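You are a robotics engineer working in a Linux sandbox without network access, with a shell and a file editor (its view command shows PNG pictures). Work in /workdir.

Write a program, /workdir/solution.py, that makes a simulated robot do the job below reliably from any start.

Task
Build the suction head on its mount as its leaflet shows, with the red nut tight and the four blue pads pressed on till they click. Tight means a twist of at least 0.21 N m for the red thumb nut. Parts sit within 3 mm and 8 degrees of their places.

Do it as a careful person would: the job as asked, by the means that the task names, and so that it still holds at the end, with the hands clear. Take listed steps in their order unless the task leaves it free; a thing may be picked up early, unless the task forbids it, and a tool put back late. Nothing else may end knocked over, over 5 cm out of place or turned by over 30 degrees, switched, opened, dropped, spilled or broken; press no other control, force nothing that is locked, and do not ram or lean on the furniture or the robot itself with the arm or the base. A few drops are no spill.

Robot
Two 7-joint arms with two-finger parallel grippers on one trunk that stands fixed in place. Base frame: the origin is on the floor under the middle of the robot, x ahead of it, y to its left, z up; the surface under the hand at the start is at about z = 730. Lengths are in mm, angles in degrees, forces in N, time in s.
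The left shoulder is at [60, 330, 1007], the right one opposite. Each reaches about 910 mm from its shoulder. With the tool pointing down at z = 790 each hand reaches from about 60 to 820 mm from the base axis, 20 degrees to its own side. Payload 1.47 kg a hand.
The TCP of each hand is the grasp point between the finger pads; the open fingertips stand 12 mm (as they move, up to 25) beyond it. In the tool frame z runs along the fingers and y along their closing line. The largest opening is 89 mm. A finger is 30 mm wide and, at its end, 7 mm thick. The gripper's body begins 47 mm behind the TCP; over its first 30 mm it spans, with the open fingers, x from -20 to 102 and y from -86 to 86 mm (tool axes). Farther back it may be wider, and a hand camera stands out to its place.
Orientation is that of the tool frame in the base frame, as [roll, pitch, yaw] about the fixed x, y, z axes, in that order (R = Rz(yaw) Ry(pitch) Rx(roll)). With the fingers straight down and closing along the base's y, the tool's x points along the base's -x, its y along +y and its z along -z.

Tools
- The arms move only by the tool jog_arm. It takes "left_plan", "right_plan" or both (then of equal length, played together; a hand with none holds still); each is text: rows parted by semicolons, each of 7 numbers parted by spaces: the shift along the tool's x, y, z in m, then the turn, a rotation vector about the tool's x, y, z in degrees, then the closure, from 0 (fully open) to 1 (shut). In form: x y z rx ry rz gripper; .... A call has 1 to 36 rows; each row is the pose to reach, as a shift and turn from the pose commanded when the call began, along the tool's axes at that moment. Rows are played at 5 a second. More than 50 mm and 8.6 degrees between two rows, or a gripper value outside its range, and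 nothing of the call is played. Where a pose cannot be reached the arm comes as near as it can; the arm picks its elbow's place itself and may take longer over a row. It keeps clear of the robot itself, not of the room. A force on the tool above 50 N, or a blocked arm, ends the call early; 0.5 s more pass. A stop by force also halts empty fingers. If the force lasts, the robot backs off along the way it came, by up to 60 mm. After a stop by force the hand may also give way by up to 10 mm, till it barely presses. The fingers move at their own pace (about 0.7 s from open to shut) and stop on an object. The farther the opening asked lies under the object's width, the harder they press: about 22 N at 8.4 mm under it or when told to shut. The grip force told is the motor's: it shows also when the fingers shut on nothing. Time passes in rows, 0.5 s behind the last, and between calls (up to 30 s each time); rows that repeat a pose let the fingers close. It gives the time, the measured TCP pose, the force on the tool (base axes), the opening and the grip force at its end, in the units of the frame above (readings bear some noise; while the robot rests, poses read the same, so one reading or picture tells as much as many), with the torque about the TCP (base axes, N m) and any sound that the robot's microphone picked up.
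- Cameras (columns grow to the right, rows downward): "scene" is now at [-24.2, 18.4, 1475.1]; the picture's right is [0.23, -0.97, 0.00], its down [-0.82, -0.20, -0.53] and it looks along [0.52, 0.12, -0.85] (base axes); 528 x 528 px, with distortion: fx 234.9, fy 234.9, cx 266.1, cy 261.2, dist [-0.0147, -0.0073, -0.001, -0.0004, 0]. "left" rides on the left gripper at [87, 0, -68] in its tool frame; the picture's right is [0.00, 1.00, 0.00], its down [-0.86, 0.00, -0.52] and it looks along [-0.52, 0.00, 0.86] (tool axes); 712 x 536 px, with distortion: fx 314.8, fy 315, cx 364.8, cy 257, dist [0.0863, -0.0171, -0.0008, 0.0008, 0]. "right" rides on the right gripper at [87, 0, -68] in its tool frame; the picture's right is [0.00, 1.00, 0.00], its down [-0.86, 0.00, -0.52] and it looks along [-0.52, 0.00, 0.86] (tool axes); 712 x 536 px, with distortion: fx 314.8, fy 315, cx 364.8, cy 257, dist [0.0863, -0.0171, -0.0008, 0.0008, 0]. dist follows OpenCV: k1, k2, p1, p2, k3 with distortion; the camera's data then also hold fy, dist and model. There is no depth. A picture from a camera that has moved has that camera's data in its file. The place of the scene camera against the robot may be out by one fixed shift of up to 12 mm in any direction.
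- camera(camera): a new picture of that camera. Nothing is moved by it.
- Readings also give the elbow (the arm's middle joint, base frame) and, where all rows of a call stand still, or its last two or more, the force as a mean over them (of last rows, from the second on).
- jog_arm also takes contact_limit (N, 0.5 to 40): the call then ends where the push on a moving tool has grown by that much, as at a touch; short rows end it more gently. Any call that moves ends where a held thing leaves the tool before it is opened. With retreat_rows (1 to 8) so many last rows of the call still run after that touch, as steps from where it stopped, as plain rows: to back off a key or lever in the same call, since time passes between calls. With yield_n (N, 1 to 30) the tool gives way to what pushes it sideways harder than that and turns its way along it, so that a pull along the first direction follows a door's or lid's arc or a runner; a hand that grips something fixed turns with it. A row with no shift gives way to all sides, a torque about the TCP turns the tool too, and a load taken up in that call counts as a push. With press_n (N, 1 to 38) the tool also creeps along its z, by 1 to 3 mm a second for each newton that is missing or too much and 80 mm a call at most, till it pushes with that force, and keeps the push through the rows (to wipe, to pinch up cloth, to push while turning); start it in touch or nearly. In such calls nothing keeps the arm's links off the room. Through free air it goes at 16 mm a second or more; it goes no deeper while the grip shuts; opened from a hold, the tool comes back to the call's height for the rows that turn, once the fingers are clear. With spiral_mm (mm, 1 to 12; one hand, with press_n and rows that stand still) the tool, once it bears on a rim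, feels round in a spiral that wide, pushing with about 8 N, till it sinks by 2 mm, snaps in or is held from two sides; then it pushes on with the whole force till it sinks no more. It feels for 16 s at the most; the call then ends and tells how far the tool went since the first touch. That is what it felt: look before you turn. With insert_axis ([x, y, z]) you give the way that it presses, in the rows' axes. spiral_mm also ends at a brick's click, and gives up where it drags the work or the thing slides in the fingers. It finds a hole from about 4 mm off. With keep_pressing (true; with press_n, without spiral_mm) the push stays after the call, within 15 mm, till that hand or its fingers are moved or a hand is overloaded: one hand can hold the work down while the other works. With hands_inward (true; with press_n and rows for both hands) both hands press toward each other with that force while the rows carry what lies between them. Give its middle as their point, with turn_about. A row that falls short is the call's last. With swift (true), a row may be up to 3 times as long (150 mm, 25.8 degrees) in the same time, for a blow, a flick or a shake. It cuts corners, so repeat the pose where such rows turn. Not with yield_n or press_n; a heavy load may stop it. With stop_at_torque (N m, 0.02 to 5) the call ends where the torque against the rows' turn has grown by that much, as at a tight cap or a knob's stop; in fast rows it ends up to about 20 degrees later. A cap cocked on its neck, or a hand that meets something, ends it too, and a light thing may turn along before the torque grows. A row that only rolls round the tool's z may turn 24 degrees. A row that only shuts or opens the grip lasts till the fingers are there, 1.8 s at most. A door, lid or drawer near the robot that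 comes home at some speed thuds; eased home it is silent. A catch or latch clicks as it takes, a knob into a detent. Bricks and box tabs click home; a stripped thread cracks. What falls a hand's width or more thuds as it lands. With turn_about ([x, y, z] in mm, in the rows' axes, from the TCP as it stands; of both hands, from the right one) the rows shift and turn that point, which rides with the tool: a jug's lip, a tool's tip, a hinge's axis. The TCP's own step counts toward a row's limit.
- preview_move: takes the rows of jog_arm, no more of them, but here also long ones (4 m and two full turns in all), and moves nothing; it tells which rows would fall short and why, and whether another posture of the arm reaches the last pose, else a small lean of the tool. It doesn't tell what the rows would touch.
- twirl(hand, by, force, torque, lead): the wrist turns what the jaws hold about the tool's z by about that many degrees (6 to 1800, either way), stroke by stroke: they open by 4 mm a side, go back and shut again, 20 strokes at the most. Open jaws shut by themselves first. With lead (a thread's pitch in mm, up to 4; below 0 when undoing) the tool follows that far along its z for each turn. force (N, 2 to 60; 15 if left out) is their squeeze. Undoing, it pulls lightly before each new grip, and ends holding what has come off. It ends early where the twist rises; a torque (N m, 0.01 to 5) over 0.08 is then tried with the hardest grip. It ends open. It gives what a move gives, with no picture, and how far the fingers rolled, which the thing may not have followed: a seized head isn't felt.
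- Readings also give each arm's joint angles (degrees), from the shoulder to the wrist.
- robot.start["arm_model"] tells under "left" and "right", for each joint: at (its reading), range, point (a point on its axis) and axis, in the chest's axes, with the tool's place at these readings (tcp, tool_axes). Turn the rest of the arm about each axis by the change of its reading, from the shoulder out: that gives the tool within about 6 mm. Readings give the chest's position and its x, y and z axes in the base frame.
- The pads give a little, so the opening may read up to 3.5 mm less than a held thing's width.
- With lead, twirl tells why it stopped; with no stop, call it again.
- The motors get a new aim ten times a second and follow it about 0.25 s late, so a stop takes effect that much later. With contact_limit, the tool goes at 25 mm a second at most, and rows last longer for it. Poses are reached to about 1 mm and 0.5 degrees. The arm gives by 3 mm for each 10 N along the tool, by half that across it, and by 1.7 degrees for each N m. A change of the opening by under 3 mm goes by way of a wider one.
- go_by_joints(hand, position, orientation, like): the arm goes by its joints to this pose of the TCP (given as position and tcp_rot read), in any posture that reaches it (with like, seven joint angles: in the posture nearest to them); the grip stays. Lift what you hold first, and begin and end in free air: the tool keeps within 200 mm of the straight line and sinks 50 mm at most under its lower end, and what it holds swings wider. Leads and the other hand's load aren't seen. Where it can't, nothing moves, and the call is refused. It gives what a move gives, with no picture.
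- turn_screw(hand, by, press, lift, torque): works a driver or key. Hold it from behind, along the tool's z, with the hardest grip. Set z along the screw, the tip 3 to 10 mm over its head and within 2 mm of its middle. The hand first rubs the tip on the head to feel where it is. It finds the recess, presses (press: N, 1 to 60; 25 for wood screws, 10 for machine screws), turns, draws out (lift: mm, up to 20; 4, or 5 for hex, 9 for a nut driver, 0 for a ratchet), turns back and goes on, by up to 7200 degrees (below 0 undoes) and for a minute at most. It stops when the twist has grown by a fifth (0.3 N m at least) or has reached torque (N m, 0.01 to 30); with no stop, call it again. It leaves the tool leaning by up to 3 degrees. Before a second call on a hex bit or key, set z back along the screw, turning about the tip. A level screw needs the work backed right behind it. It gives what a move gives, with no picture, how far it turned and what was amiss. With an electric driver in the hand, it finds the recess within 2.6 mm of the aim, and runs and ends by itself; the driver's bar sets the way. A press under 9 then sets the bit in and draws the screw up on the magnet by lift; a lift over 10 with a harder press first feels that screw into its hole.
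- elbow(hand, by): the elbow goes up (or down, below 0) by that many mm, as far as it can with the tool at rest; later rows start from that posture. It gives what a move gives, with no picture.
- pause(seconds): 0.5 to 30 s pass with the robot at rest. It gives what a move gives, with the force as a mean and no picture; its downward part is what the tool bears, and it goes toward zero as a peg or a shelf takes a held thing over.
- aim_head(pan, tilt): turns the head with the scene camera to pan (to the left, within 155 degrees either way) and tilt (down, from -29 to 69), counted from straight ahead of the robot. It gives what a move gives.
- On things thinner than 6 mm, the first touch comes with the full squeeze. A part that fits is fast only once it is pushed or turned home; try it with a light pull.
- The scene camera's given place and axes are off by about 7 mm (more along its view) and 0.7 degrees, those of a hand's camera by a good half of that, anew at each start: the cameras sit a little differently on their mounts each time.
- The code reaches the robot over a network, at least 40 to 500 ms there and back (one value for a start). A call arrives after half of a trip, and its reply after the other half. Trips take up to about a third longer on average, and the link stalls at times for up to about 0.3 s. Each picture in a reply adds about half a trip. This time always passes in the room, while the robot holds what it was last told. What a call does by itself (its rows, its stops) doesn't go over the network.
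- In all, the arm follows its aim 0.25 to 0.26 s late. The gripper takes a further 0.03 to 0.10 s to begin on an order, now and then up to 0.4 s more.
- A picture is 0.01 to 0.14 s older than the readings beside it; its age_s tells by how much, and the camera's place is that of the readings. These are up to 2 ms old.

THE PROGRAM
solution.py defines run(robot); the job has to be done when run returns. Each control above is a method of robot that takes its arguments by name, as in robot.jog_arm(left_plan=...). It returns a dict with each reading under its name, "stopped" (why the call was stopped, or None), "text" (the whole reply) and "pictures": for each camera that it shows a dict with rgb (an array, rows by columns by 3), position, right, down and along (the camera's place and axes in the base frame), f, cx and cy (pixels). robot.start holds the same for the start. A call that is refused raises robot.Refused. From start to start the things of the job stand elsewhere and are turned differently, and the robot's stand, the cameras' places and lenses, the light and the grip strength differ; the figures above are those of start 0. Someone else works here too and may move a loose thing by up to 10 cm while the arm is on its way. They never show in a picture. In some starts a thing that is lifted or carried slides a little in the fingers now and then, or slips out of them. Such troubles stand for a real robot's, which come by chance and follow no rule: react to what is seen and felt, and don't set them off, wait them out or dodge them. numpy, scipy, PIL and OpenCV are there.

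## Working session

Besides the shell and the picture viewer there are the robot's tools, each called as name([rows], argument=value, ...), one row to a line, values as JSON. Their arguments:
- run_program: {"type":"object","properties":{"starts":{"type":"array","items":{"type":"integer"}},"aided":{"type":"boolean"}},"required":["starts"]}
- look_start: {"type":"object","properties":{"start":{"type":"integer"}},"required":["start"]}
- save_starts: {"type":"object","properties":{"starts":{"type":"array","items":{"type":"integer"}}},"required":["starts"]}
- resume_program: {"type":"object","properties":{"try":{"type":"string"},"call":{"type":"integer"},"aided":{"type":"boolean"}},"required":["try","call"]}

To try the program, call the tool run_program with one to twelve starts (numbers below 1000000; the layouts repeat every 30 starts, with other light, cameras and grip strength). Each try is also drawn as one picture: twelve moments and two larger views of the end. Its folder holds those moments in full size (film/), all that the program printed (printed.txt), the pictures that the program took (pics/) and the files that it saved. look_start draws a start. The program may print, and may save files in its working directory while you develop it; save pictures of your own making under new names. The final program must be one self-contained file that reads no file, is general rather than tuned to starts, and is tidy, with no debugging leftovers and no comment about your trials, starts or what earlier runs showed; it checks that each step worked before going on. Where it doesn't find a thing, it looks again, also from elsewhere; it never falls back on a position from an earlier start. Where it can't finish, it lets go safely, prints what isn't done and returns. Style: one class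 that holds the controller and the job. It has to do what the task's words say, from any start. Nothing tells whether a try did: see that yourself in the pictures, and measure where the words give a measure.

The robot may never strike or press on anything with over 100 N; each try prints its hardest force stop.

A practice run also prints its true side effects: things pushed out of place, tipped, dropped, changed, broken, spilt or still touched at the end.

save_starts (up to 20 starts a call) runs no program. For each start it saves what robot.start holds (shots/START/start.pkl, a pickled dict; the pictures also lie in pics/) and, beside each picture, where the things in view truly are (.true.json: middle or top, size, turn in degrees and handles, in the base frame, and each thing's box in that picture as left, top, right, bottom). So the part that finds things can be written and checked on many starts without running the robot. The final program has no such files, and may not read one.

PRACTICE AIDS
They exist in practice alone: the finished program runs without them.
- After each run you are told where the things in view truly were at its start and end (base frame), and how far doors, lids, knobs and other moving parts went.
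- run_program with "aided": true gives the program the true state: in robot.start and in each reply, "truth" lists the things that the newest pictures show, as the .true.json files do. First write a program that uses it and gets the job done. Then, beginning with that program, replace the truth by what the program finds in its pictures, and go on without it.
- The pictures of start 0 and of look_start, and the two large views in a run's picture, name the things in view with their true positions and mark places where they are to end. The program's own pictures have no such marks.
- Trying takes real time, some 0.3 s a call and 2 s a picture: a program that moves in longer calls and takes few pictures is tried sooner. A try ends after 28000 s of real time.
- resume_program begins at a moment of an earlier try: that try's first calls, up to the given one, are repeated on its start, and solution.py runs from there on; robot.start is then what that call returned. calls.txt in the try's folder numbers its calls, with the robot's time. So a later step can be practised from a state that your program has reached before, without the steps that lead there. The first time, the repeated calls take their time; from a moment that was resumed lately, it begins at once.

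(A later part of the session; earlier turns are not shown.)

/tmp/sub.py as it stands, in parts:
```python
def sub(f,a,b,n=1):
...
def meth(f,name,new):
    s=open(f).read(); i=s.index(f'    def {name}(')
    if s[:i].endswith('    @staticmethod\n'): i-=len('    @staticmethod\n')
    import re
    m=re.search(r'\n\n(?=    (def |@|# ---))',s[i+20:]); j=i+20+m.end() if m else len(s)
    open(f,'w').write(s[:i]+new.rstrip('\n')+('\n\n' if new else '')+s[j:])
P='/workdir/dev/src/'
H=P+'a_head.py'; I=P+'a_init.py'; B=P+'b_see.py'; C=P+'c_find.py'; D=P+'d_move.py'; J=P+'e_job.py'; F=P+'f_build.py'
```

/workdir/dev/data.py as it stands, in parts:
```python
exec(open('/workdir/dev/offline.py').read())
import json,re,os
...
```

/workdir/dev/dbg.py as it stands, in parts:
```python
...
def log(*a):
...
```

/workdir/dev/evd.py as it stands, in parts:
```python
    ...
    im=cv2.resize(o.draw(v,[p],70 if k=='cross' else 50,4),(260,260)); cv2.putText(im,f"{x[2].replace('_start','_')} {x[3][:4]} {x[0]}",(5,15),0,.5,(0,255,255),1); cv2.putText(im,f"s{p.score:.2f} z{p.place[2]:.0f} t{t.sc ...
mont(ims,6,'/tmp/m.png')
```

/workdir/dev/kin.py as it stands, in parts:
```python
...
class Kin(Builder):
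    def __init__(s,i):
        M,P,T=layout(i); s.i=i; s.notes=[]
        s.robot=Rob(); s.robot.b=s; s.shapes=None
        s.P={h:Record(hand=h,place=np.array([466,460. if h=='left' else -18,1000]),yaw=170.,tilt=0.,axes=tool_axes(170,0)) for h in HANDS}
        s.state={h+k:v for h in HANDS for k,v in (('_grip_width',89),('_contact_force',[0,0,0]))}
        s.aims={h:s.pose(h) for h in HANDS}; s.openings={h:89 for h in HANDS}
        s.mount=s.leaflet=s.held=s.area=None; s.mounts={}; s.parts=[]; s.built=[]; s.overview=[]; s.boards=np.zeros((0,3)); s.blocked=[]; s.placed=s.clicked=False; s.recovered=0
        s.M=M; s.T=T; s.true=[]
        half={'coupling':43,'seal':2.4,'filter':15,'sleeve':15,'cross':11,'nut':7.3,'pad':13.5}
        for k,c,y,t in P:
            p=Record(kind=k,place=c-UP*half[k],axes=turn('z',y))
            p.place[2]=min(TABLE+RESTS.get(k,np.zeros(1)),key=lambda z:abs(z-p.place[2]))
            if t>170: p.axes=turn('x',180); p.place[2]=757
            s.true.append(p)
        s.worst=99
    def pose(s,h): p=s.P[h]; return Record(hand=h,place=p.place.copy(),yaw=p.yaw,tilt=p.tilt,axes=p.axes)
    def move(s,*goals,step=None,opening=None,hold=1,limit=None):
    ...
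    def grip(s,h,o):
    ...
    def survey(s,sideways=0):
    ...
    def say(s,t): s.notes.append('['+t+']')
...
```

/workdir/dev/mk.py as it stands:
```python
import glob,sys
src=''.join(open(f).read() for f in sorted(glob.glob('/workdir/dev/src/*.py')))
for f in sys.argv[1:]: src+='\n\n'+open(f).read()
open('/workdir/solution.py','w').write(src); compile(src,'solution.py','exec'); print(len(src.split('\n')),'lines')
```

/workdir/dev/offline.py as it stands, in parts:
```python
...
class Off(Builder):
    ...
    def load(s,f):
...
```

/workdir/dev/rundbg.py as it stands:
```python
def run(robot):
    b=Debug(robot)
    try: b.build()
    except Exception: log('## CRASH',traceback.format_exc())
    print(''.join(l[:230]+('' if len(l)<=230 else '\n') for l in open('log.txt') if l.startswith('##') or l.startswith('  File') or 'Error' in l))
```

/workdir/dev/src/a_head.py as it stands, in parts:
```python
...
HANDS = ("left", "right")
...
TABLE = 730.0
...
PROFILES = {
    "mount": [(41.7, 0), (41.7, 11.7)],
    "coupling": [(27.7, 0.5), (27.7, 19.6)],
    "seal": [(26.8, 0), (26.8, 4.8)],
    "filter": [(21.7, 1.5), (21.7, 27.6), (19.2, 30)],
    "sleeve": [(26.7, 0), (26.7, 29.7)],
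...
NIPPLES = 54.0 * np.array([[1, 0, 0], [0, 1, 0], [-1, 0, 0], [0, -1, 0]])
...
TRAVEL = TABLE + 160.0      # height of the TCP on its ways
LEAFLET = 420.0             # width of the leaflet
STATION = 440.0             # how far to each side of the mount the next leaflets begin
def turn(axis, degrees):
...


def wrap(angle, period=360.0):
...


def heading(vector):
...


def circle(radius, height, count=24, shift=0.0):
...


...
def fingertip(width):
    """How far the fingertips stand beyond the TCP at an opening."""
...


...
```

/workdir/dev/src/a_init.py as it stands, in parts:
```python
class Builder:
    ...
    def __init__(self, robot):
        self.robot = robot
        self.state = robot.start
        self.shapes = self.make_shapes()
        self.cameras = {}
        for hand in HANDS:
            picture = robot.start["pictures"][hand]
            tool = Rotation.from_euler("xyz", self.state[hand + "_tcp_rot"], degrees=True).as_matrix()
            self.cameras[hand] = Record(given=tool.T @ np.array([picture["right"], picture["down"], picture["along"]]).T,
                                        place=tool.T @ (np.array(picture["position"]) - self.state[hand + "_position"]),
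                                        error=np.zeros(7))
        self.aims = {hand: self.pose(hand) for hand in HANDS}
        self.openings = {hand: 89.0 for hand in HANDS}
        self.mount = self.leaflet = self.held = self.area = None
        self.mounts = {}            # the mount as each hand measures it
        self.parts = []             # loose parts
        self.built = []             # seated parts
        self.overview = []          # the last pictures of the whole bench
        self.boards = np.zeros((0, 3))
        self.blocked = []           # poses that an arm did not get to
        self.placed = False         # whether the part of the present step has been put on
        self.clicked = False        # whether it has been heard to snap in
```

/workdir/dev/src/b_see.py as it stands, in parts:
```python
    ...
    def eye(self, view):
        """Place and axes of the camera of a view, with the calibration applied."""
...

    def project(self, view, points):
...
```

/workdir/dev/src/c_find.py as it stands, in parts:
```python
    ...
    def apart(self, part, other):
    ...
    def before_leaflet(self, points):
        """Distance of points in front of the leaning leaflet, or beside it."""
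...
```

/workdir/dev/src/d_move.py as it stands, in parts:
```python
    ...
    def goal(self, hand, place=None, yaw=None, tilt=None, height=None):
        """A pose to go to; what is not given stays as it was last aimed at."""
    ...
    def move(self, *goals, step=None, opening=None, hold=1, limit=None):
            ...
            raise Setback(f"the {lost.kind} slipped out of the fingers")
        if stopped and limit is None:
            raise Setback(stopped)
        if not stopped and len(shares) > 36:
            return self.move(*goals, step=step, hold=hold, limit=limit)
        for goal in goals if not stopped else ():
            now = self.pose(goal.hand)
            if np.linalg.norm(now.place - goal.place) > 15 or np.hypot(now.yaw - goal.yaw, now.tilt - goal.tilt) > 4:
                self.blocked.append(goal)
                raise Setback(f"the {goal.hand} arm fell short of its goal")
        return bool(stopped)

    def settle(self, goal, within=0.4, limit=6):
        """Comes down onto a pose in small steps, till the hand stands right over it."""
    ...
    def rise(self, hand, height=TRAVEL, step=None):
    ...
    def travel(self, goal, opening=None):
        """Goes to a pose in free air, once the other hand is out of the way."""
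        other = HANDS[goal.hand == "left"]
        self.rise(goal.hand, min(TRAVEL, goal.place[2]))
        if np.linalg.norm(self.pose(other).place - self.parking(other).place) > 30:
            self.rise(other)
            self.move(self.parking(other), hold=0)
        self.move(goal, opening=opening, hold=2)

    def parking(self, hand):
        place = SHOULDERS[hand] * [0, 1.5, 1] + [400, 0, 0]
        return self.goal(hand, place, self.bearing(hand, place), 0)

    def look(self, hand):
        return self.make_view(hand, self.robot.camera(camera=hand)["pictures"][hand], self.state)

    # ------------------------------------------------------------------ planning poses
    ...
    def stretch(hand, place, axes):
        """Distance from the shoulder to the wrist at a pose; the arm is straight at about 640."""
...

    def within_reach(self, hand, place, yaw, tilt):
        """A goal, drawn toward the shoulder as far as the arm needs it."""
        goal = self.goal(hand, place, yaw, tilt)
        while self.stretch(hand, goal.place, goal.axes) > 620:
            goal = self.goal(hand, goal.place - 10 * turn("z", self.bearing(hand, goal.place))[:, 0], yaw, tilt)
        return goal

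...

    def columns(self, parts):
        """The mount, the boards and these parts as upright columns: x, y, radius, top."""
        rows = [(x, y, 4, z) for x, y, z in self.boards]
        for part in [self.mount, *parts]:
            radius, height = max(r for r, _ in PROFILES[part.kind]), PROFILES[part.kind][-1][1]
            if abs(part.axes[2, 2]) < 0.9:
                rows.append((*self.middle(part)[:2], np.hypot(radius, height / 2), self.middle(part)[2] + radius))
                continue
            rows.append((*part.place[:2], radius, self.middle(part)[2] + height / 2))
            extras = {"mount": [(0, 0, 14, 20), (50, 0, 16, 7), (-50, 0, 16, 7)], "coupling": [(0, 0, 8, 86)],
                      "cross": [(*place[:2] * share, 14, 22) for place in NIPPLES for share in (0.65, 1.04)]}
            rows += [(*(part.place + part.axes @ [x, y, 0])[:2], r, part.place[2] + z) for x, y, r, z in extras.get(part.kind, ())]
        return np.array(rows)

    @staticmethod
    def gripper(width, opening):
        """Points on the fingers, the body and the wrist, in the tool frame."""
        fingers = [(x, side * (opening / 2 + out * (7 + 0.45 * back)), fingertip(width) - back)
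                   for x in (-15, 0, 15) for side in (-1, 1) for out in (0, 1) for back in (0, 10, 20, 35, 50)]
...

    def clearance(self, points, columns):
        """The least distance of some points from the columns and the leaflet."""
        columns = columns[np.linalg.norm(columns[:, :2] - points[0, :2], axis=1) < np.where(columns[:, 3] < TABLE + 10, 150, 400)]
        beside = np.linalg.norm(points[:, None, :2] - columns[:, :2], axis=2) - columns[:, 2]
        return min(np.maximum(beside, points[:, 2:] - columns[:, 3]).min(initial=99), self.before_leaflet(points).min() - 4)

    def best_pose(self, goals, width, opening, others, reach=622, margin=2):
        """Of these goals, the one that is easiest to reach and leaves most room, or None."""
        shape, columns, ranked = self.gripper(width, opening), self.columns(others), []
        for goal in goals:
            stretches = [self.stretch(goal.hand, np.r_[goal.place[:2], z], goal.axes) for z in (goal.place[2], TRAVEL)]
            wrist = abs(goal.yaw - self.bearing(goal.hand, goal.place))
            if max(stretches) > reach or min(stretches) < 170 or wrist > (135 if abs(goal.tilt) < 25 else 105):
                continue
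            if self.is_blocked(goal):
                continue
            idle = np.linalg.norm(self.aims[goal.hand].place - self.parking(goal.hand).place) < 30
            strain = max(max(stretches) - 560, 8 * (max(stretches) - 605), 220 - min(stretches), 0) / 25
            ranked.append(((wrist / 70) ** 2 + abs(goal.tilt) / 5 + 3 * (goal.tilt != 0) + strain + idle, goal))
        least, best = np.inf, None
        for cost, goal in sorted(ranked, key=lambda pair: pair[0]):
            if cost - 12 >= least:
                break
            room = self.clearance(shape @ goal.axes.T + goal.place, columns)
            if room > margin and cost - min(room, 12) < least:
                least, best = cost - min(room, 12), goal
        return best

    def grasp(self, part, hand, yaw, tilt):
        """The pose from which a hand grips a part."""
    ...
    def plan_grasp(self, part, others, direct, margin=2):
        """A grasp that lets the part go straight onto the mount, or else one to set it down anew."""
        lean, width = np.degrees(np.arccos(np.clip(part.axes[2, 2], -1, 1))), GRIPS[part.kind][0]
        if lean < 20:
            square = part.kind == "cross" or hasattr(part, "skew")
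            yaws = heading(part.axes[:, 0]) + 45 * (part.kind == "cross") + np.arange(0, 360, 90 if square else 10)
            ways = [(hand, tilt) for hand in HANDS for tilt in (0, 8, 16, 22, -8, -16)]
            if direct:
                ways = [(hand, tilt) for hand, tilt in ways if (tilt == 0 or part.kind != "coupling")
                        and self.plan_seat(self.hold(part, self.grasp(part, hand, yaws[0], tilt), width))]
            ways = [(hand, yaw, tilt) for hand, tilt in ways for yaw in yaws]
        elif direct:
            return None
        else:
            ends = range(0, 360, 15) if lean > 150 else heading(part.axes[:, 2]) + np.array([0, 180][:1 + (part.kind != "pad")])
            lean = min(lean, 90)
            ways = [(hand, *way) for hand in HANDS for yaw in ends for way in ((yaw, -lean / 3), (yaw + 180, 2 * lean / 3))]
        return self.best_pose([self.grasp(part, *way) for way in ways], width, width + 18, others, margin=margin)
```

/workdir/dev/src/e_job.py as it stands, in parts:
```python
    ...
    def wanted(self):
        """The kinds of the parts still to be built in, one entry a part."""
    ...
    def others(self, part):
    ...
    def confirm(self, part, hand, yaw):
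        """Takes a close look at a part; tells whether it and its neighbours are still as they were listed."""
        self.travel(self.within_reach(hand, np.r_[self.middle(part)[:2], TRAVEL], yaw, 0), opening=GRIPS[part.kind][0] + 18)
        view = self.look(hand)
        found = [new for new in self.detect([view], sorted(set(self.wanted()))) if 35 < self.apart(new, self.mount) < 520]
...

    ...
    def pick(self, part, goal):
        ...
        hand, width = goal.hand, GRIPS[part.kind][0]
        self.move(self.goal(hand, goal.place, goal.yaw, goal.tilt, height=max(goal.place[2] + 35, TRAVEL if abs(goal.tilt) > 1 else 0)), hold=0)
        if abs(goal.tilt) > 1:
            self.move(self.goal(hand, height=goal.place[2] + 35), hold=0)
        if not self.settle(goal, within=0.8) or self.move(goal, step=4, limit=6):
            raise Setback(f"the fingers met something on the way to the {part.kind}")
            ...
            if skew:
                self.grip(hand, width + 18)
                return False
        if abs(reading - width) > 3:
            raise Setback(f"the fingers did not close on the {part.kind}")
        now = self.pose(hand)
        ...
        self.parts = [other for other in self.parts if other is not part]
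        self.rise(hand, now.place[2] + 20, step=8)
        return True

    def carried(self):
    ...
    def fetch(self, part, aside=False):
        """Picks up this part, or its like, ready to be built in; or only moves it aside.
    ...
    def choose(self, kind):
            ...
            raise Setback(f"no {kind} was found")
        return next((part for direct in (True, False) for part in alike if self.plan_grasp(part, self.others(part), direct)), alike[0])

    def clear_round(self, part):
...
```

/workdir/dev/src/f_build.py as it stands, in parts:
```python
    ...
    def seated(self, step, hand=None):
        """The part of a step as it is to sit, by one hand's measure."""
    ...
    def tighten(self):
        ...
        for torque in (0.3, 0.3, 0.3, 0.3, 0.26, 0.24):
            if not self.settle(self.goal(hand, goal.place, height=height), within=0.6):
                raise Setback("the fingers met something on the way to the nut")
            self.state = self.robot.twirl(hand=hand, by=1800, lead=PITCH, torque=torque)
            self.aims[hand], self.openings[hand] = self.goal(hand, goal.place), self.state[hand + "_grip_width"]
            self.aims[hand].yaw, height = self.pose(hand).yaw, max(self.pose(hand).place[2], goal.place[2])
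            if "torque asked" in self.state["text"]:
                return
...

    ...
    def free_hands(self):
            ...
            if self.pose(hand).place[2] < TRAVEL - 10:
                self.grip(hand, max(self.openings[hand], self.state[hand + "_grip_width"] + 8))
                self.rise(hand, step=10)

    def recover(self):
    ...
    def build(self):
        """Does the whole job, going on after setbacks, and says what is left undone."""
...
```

```bash
cd /workdir && python3 dev/mk.py dev/dbg.py dev/rundbg.py && cat > /tmp/sh2.py <<'EOF'
exec(open('/workdir/dev/offline.py').read())
out,cams=pickle.load(open('/workdir/runs/023_start16/shape.pkl','rb'))
o=Off(); o.cameras=cams; tiles=[]
for v,p,w in out:
    # redraw on the vertical plane through the TCP that faces the camera
    a=np.arange(-130,130.1,.6); h=np.arange(170,-40,-.6)
    P=p.place+np.dstack([np.tile(a,(len(h),1)),np.zeros((len(h),len(a))),np.tile(h[:,None],(1,len(a)))])
    px=o.project(v,P.reshape(-1,3)).reshape(len(h),len(a),2).astype(np.float32)
    im=np.clip(255*(cv2.remap(v.image,px,None,cv2.INTER_CUBIC).clip(0,255)/255)**.6,0,255).astype(np.uint8)[...,::-1].copy()
    for x in range(-120,121,20): cv2.line(im,(int((x+130)/.6),0),(int((x+130)/.6),8 if x else 400),(0,0,255),1); cv2.putText(im,str(x),(int((x+130)/.6)-10,20),0,.3,(0,0,255))
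    for z in range(-20,161,20): y=int((170-z)/.6); cv2.line(im,(0,y),(8 if z else 500,y),(0,0,255),1); cv2.putText(im,str(z),(10,y+3),0,.3,(0,0,255))
    cv2.putText(im,f'w{w:.0f} yaw{p.yaw:.0f}',(300,340),0,.5,(0,0,255)); tiles.append(im)
    print(o.eye(v)[0]-p.place)
cv2.imwrite('/tmp/m.png',np.vstack([np.hstack(tiles[:3]),np.hstack(tiles[3:])]))
EOF
python3 /tmp/sh2.py
```

```text
1252 lines
[ -0.35 318.79 152.47]
[ -0.46 319.19 152.57]
[ -0.45 320.19 153.67]
[ -0.55 318.89 152.47]
[  0.15 320.09 153.07]
[ -0.75 319.09 152.87]
```

View /tmp/m.png

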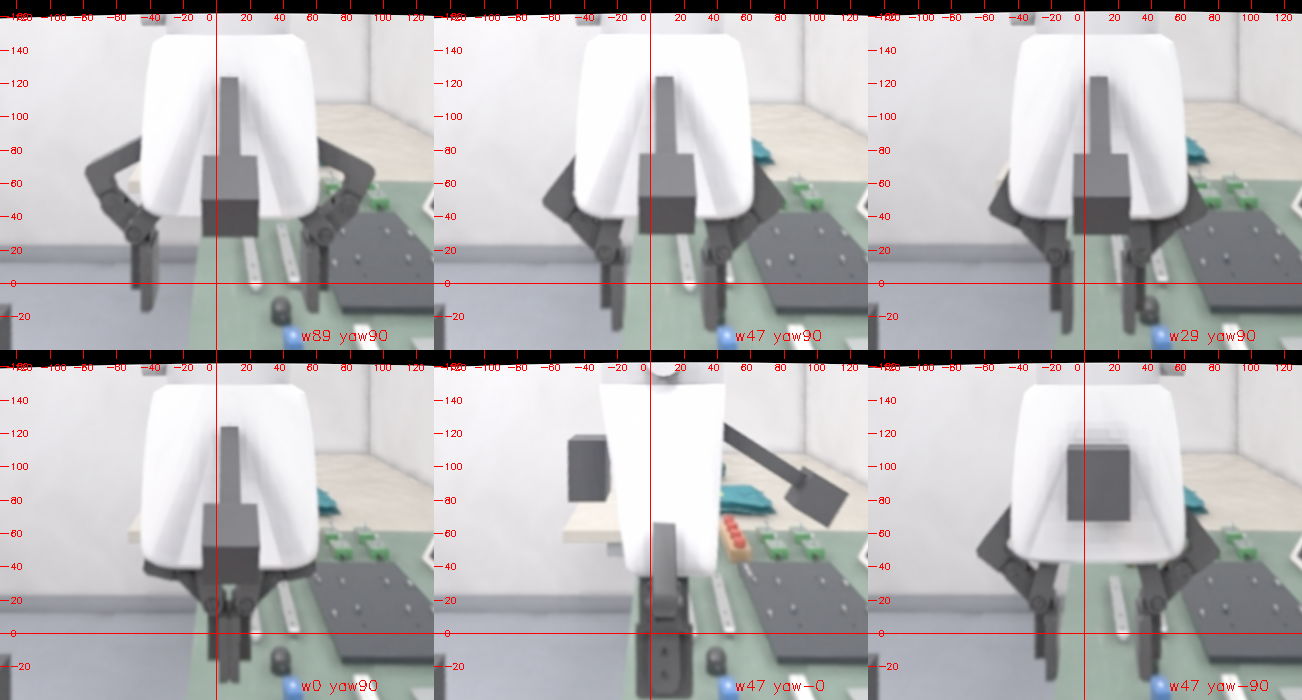

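```bash
cd /workdir && rm -rf /tmp/src_bak2 && cp -r dev/src /tmp/src_bak2 && cat > /tmp/e3.py <<'EOF'
exec(open('/tmp/sub.py').read())
sub(H,'LEAFLET = 420.0','ENTRY = 50.0                # length of the last way to a part, along the fingers\nSHADOW = 110.0              # a part this near to the mount may be hidden under the cross\nLEAFLET = 420.0')
meth(D,'columns','''    def columns(self, parts):
        """The mount, the boards and these parts as upright columns: x, y, radius, top, underside."""
        rows = [(x, y, 4, z, 0) for x, y, z in self.boards]
        for part in [self.mount, *parts]:
            radius, height = max(r for r, _ in PROFILES[part.kind]), PROFILES[part.kind][-1][1]
            middle, base = self.middle(part), part.place[2]
            if abs(part.axes[2, 2]) < 0.9:
                rows.append((*middle[:2], np.hypot(radius, height / 2), middle[2] + radius, 0))
                continue
            underside = base * (base > TABLE + 60)
            rows.append((*middle[:2], radius, middle[2] + height / 2, underside))
            extras = {"mount": [(0, 0, 14, 20), (50, 0, 16, 7), (-50, 0, 16, 7)], "coupling": [(0, 0, 8, 86)],
                      "cross": [(*place[:2] * share, 14, top) for place in NIPPLES
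                                for share, top in ((0.6, 12), (0.85, 12), (1.06, 22))]}
            rows += [(*(part.place + part.axes @ [x, y, 0])[:2], r, base + z, underside)
                     for x, y, r, z in extras.get(part.kind, ())]
        return np.array(rows)
''')
meth(D,'gripper','''    @staticmethod
    def gripper(width, opening):
        """Points on the fingers, what lies between them, the body, the camera and the wrist, in the tool frame."""
        tip, gap = fingertip(width), opening / 2
        fingers = [(x, y, tip - back) for x in (-15, 0, 15) for back, out in ((0, 7), (12, 14), (24, 15), (35, 17), (45, 24))
                   for y in (-gap - out, -gap, 0, gap, gap + out)]
        knuckles = [(x, side * (gap + out), tip - back) for x in (-11, 11) for side in (-1, 1)
                    for back, out in ((50, 34), (57, 45), (64, 54), (80, 49))]
        body = [(x * half, y, z) for x in (-1, 0, 1) for y in np.linspace(-55, 55, 9)
                for half, z in ((24, -45), (27, -65), (31, -90), (34, -120), (36, -150))]
        boxes = [(x, y, z) for y in (-20, 0, 20) for x, z in
                 ((-42, -72), (-58, -72), (-58, -112), (55, -100), (71, -75), (86, -66), (100, -60), (114, -84))]
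        return np.vstack([fingers, knuckles, body, boxes, circle(55, -160), circle(70, -200), circle(110, -250)])
''')
meth(D,'clearance','''    def clearance(self, points, columns, from_above=True):
        """The least distance of some points from the columns and the leaflet, also on their way down if asked."""
        near = np.linalg.norm(columns[:, :2] - points[0, :2], axis=1) < np.where(columns[:, 3] < TABLE + 10, 150, 400)
        x, y, radius, top, underside = columns[near].T
        gaps = np.maximum(np.hypot(points[:, :1] - x, points[:, 1:2] - y) - radius, points[:, 2:] - top)
        if not from_above:
            gaps = np.maximum(gaps, underside - points[:, 2:])
        return min(gaps.min(initial=99), self.before_leaflet(points).min() - 4)
''')
sub(D,'def best_pose(self, goals, width, opening, others, reach=622, margin=2):\n        """Of these goals, the one that is easiest to reach and leaves most room, or None."""',
 'def best_pose(self, goals, width, opening, others, reach=622, margin=2, entry=0.0):\n        """Of these goals, the one that is easiest to reach and leaves most room, or None.\n\n        The hand is to come straight down, and then to go along its fingers for the length of entry.\n        """')
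sub(D,'''            room = self.clearance(shape @ goal.axes.T + goal.place, columns)
''','''            room = np.inf
            for back in np.unique(np.linspace(0, entry, 5)):
                if room > margin:
                    points = (shape - [0, 0, back]) @ goal.axes.T + goal.place
                    room = min(room, self.clearance(points, columns, back == entry))
''')
sub(D,'''            ways = [(hand, tilt) for hand in HANDS for tilt in (0, 8, 16, 22, -8, -16)]
''','''            tilts = (0, 8, 16, 22, -8, -16) + (-30, 34, 46, 58) * (part.kind in ("nut", "pad"))
            ways = [(hand, tilt) for hand in HANDS for tilt in tilts]
''')
sub(D,'''        return self.best_pose([self.grasp(part, *way) for way in ways], width, width + 18, others, margin=margin)''',
'''        goals = [self.grasp(part, *way) for way in ways]
        return self.best_pose(goals, width, width + 18, others, margin=margin, entry=ENTRY)''')
sub(D,'''                self.blocked.append(goal)
''','''                self.blocked.append(goal)
                self.aims[goal.hand] = now
''')
sub(D,'''            self.move(self.parking(other), hold=0)
        self.move(goal, opening=opening, hold=2)
''','''            self.move(self.parking(other), hold=0)
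        start = self.pose(goal.hand)
        way = [self.goal(goal.hand, *(a + share * (b - a) for a, b in
                                      ((start.place, goal.place), (start.yaw, goal.yaw), (start.tilt, goal.tilt))))
               for share in np.linspace(0.1, 0.9, 9)]
        farthest = max(way, key=lambda pose: self.stretch(pose.hand, pose.place, pose.axes))
        if self.stretch(goal.hand, farthest.place, farthest.axes) > 634:
            self.move(self.within_reach(goal.hand, farthest.place, farthest.yaw, farthest.tilt, 600), hold=0)
        self.move(goal, opening=opening, hold=2)
''')
sub(D,'def within_reach(self, hand, place, yaw, tilt):','def within_reach(self, hand, place, yaw, tilt, reach=620):')
sub(D,'goal.axes) > 620:','goal.axes) > reach:')
sub(J,'''        self.move(self.goal(hand, goal.place, goal.yaw, goal.tilt, height=max(goal.place[2] + 35, TRAVEL if abs(goal.tilt) > 1 else 0)), hold=0)
        if abs(goal.tilt) > 1:
            self.move(self.goal(hand, height=goal.place[2] + 35), hold=0)
''','''        entry, now = self.goal(hand, goal.place - ENTRY * goal.axes[:, 2], goal.yaw, goal.tilt), self.pose(hand)
        if np.hypot(now.yaw - goal.yaw, now.tilt - goal.tilt) > 5 or np.linalg.norm((now.place - entry.place)[:2]) > 8:
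            self.travel(self.goal(hand, entry.place, goal.yaw, goal.tilt, height=TRAVEL))
        self.move(entry, hold=0)
        self.retreat = entry
''')
sub(J,'''        self.rise(hand, now.place[2] + 20, step=8)
        return True
''','''        self.back_out()
        return True

    def back_out(self):
        """Takes the hand back along its fingers, to where it can rise freely."""
        entry, self.retreat = self.retreat, None
        if entry:
            self.move(entry, step=10, hold=0)
''')
sub(J,'''                self.grip(hand, width + 18)
                return False
''','''                self.grip(hand, width + 18)
                self.back_out()
                return False
''')
sub(I,'self.mount = self.leaflet = self.held = self.area = None','self.mount = self.leaflet = self.held = self.area = self.retreat = None')
sub(F,'''self.state[hand + "_grip_width"] + 8))
''','''self.state[hand + "_grip_width"] + 8))
                self.back_out()
''')
sub(J,'''        self.travel(self.within_reach(hand, np.r_[self.middle(part)[:2], TRAVEL], yaw, 0), opening''','''        if self.apart(part, self.mount) < SHADOW and "cross" not in self.wanted():
            bearing = self.bearing(hand, part.place)
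            yaw = bearing + np.clip(wrap(heading(part.place - self.mount.place) - bearing), -120, 120)
        self.travel(self.within_reach(hand, np.r_[self.middle(part)[:2], TRAVEL], yaw, 0), opening''')
sub(J,'''        return next((part for direct in (True, False) for part in alike if self.plan_grasp(part, self.others(part), direct)), alike[0])
''','''        near = [part for part in alike if self.apart(part, self.mount) < SHADOW]
        return next((part for parts, direct in ((near, False), (alike, True), (alike, False)) for part in parts
                     if self.plan_grasp(part, self.others(part), direct)), alike[0])
''')
sub(F,'''            if not self.settle(self.goal(hand, goal.place, height=height), within=0.6):''','''            if not self.settle(self.goal(hand, goal.place, goal.yaw, 0, height=height), within=0.6):''')
sub(F,'''            self.aims[hand], self.openings[hand] = self.goal(hand, goal.place), self.state[hand + "_grip_width"]
            self.aims[hand].yaw, height = self.pose(hand).yaw, max(self.pose(hand).place[2], goal.place[2])
''','''            self.aims[hand], self.openings[hand] = self.pose(hand), self.state[hand + "_grip_width"]
            height = max(self.aims[hand].place[2], goal.place[2])
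''')
EOF
python3 /tmp/e3.py && sed -i 's/s.held=s.area=None/s.held=s.area=s.retreat=None/' dev/kin.py && cat > dev/feas.py <<'EOF'
exec(open('/workdir/dev/kin.py').read().split('for i in map(int')[0])
kind=sys.argv[1]; npad=int(sys.argv[2])
for i in map(int,sys.argv[3:]):
    k=Kin(i); k.survey(); k.parts=[]; k.built=[]
    for s in range(6 if kind=='nut' else 7+npad): k.built.append(k.seated(s))
    print('layout',i,k.M,'foot',k.leaflet.foot[0].round()); t=time.time()
    for r in (58,66,74,82,92,105):
        row=[]
        for a in range(0,360,15):
            p=Record(kind=kind,place=k.mount.place+turn('z',a)[:,0]*r,axes=np.eye(3))
            c=k.columns([])
            if (np.hypot(*(c[:,:2]-p.place[:2]).T)-c[:,2]).min()<13: row.append('    '); continue
            g=k.plan_grasp(p,k.built,False)
            row.append(f'{g.tilt:3.0f}{g.hand[0]}' if g else '  ? ' if k.plan_grasp(p,k.built,False,margin=-5) else '  X ')
        print(f'{r:4d}',''.join(row))
    print(round(time.time()-t),'s')
EOF
(python3 dev/feas.py pad 0 17 16 > /tmp/a.txt &  python3 dev/feas.py pad 3 17 23 > /tmp/b.txt; wait); cat /tmp/a.txt /tmp/b.txt
```

```text
layout 17 [495. -22.] foot 675.0
  58   X   ? -30l-30l-30l             34l 34l 34l 46l 58r 46r 34r 34r 34r            -30r-30r-30r  ? 
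  66   ?  22l 34l 22l 22l             34l 46l 46l 46l 46r 46r 46r 46r 34r             22r 22r 34r 22r
  74   ?  22l 22l 22l 22l             22l 22l 22l 34l 34r 34r 22r 22r 22r             22r 22r 22r 22r
  82  34l-16l-16l-16l-16l 22l 22l 22l 16l 16l 16l 22l 34r 22r 22r 16r 16r 22r 22r 22r-16r-16r-16r-16r
  92  16r-16l  0r  0r  0r -8r 22l 16l -8r  8l  8l 16l 16r  8r 22r  8r -8l 16r 22r-16r -8r -8r -8r-16r
 105   8r  0r  0r  0r  0r  0r  0r  0r  0r  0r  0r  0l 16r      0r  8r  0l  0l  0l  0l  0r  0r  0r  0r
24 s
layout 16 [645.  78.] foot 825.0
  58   X   X   ?   ?   ?              34l 34l 34l 46l 58l 46r 34r 34r 34r              X   ?   X   X 
  66   X   ?  58l 34l-30l             34l 46l 46l 46l 46l 46r 46r 46r 34r              ?   ?   ?   X 
  74   ?   ?  46l-30l 22l             22l 22l 22l 34l 34l 34r 22r 22r 22r             34r 46r 58r  ? 
  82   ?  58l 46l 46l 22l 22l 22l 22l 16l 16l 16l 22l 34r 22r 22r 16r 16r 22r 22r 22r 34r 46r 58r  ? 
  92   ?  58l 58l  0l  0l-16l 22l 16l  8l  8l  8l 16l 16r  8r 22r  8r  8r 16r 22r 22r 34r 46r 58r  ? 
 105  58l 34l 46l  0l  0l  0l  8l  0l  0l  8l  0l  0l 16r      0r  8r  0l  0r  8r 16r 22r 46r 58r 58r
17 s
layout 17 [495. -22.] foot 675.0
  58   X   ? -30l-30l-30l             34l 34l 34l 46l 58r 46r 34r 34r 34r            -30r-30r-30r  ? 
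  66   ?  22l 34l 22l 22l             34l 46l 46l 46l 46r 46r 46r 46r 34r             22r 22r 34r 22r
  74   ?  22l 22l 22l 22l             22l 22l 22l 34l 34r 34r 22r 22r 22r             22r 22r 22r 22r
  82  34l-16l-16l 16l 16l 22l 22l 22l 16l 16l 16l 22l 34r 22r 22r 16r 16r 22r 22r 22r 16r 16r-16r-16r
  92  16r-16l  0r  0r 16l 16l 22l 16l 16l-16r 16l 16l 16r 16r 22r 22r 16r 16r 22r 16r 16r  0r -8r-16r
 105   8r  0r  0r  0r-16l 16l 16l 16l-16r -8r-16r 16l 16r     22r -8l -8l 16r 16r 16r-16r  0r  0r  0r
26 s
layout 23 [545. -22.] foot 725.0
  58   X   ? -30l 34l-30l             34l 34l 46l 34l 58l 46r 34r 34r 34r            -30r-30r-30r  ? 
  66   ?  22l 34l 22l 22l             22l 34l         34l 34r 46r 46r 34r             22r 22r 34r 22r
  74   ?  22l-16l 22l 22l             22l 46l         34l 34r 22r 22r 22r             22r 22r-16r 22r
  82  34r-16l-16l 16l 16l 22l 22l 22l 22l             22r 22r 16r 16r 16r 22r 22r 22r 16r-16r-16r-16r
  92 -30r-16l  0l  0l 16l 16l 22l 16l  0l             16r 16r 16r-16l 16r 16r 22r 16r 16r  0r  0r-16r
 105   0r  0r  0l  0l  8l 16l 16l 16l  0r              0r 16r-16l -8l 22r 16r 16r 16r-16r  0r  0r  0r
28 s
```

```bash
cd /workdir && cat > /tmp/e4.py <<'EOF'
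exec(open('/tmp/sub.py').read())
sub(J,'''        self.move(entry, hold=0)
        self.retreat = entry
        if not self.settle(goal, within=0.8) or self.move(goal, step=4, limit=6):
''','''        self.retreat = None if self.move(entry, step=5, hold=0, limit=6) else entry
        if not self.retreat or not self.settle(goal, within=0.8) or self.move(goal, step=4, limit=6):
''')
EOF
python3 /tmp/e4.py; cat > dev/near.py <<'EOF'
class Near(Debug):
    spot=None; done=False
    def free_spots(s,near):
        return [s.spot] if s.spot is not None else super().free_spots(near)
    def make_way(s):
        if len(s.built)!=5: return super().make_way()
        if s.done: return
        s.done=True; rng=np.random.default_rng(int(s.mount.place[0]*1000))
        todo=[p for p in s.parts if p.kind=='nut']+[p for p in s.parts if p.kind=='pad' and p.axes[2,2]>.9][:2]
        for p in todo:
            for _ in range(200):
                spot=np.r_[s.mount.place[:2],TABLE]+turn('z',rng.uniform(0,360))[:,0]*rng.uniform(60,88)
                c=s.columns([q for q in s.parts if q is not p])
                q=Record(kind=p.kind,place=spot,axes=np.eye(3))
                g=s.plan_grasp(p,s.others(p),False)
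                if (np.hypot(*(c[:,:2]-spot[:2]).T)-c[:,2]).min()>17 and all(s.apart(q,o)>65 for o in s.parts if o is not p) and g and \
                   s.best_pose([s.grasp(q,g.hand,y,g.tilt) for y in range(0,360,15)],30,45,s.others(p),margin=5): break
            s.spot=spot; s.say('TEST put',p.kind,(spot-s.mount.place).round()); s.fetch(p,aside=True); s.spot=None
def run(robot):
    b=Near(robot)
    try: b.build()
    except Exception: log('## CRASH',traceback.format_exc())
    print(''.join(l[:230]+('' if len(l)<=230 else '\n') for l in open('log.txt') if l.startswith('##') or l.startswith('  File') or 'Error' in l))
EOF
(python3 dev/kin.py 0 1 2 3 4 5 6 7 8 9 10 11 12 13 14 > /tmp/a.txt & python3 dev/kin.py 15 16 17 18 19 20 21 22 23 24 25 26 27 28 29 > /tmp/b.txt; wait); cat /tmp/a.txt /tmp/b.txt | cut -c1-200; python3 dev/mk.py dev/dbg.py dev/near.py
```

```text
0 3.9s cou:l sea:l fil:l sle:l sea:l pad:l >365,13 cro:l nut:l/t8 pad:l pad:l pad:l pad:l [OK]
1 2.8s cou:l sea:l fil:l sle:l sea:r pad:r >515,-132 cro:r nut:r pad:r pad:l pad:l pad:l [OK]
2 4.5s cou:l sea:l fil:l sle:l sea:l cro:l nut:l pad:l/t8 pad:l pad:l pad:l [OK]
3 3.5s cou:l sea:l fil:l sle:l sea:l cro:l nut:r pad:l pad:l pad:l pad:l [OK]
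4 3.5s cou:l sea:l fil:l/t8 sle:l sea:l cro:l nut:l pad:l pad:l pad:r pad:l [OK]
5 3.3s cou:l/t16 >470,113 cou:l sea:l fil:l sle:l/t16 sea:l cro:r/t16 nut:l pad:l pad:l pad:r pad:l [OK]
6 4.5s cou:r sea:r fil:l sle:l sea:l nut:r/t8 >600,148 pad:r >420,13 cro:r nut:l pad:l pad:r pad:r pad:r [OK]
7 4.3s nut:l >365,128 cou:l sea:l fil:l sle:l sea:l cro:r nut:r pad:r pad:r pad:r pad:r [OK]
8 3.2s cou:r sea:r fil:r sle:r sea:r cro:r nut:r pad:l pad:r pad:l pad:r [OK]
9 4.9s cou:l sea:l fil:l sle:l sea:l pad:l >420,63 cro:r nut:r pad:r pad:r pad:r pad:r [OK]
10 5.3s cou:l sea:l fil:l sle:l sea:l pad:l >385,28 pad:l >580,148 cro:r nut:l pad:l pad:l pad:l pad:l [OK]
11 6.2s cou:l sea:l fil:l sle:l sea:r pad:r >455,168 cro:r nut:r pad:r pad:r pad:r pad:r [OK]
12 6.9s cou:l sea:l fil:l sle:l sea:l nut:l/t-30 >530,148 cro:r nut:l pad:r pad:r pad:r pad:r [OK]
13 6.6s cou:l sea:l fil:l sle:l sea:l pad:l/t16 >630,-162 cro:r nut:l pad:l pad:r pad:r/t16 pad:r [OK]
14 2.9s cou:l sea:l fil:l sle:l sea:l cro:l nut:l pad:l pad:l pad:l pad:l [OK]
15 3.9s cou:r sea:r fil:r sle:r sea:r cro:r nut:l pad:r pad:l pad:r pad:r [OK]
16 2.1s cou:l sea:l fil:l sle:l sea:l cro:l/t8 nut:l pad:l pad:l pad:r pad:l/t8 [OK]
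17 4.2s cou:l sea:l fil:l sle:r sea:r pad:r >395,118 cro:r nut:l pad:l pad:l pad:l pad:l [OK]
18 5.8s cou:l sea:l fil:l sle:l sea:l nut:l >425,83 cro:r nut:r pad:l pad:r pad:r pad:r [OK]
19 6.4s cou:r sea:r fil:l sle:l sea:l pad:r >580,98 pad:r >490,83 cro:r nut:r pad:r pad:l pad:l pad:r/t-30 >313,-150 pad:r/t-30 >325,-157 pad:r [OK]
20 3.6s cou:l sea:l fil:l sle:l sea:l pad:r >455,-102 cro:r nut:r pad:r pad:r pad:r pad:l [OK]
21 4.9s cou:l sea:l fil:l sle:l sea:l nut:l >490,-182 cro:r nut:r pad:r pad:r pad:r pad:r [OK]
22 5.6s cou:l sea:l fil:r sle:r sea:l cro:r nut:r pad:r/t-8 pad:r pad:r pad:r [OK]
23 7.1s cou:l sea:l fil:l/t-8 sle:l sea:l pad:r >385,-77 pad:r >460,-182 cro:r nut:r pad:r pad:r pad:r pad:r [OK]
24 7.8s pad:l >275,8 cou:l sea:l fil:l sle:l sea:l pad:l >425,233 pad:l >500,248 cro:r nut:l pad:l pad:l pad:l pad:l [OK]
25 5.7s cou:l sea:l fil:l sle:r/t8 sea:l nut:l >375,-97 cro:r nut:r pad:r pad:r pad:r pad:r [OK]
26 3.4s cou:l sea:l fil:l sle:l sea:l pad:r >475,-182 cro:r nut:l pad:r pad:r pad:r pad:r [OK]
27 4.2s cou:l sea:l fil:l sle:l sea:l cro:r nut:l pad:l pad:r pad:r pad:r [OK]
28 5.8s cou:r sea:r fil:r sle:r sea:r cro:r nut:l/t8 pad:l pad:r pad:l pad:l [OK]
29 4.1s cou:l sea:l fil:l sle:l sea:l pad:l >580,298 cro:l nut:l pad:l/t8 pad:l pad:l pad:l [OK]
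1315 lines
```

```bash
cd /workdir && cat > /tmp/e4.py <<'EOF'
exec(open('/tmp/sub.py').read())
sub(D,'''            ranked.append(((wrist / 70) ** 2 + abs(goal.tilt) / 5 + 3 * (goal.tilt != 0) + strain + idle, goal))''','''            slant = abs(goal.tilt) / 5 + 3 * (goal.tilt != 0) + 3 * (abs(goal.tilt) > 25)
            ranked.append(((wrist / 70) ** 2 + slant + strain + idle, goal))''')
EOF
python3 /tmp/e4.py; python3 dev/kin.py 12;  python3 dev/mk.py dev/dbg.py dev/near.py
```

```text
12 7.2s cou:l sea:l fil:l sle:l sea:l nut:l/t-30 >530,148 cro:r nut:l pad:r pad:r pad:r pad:r [OK]
1316 lines
```

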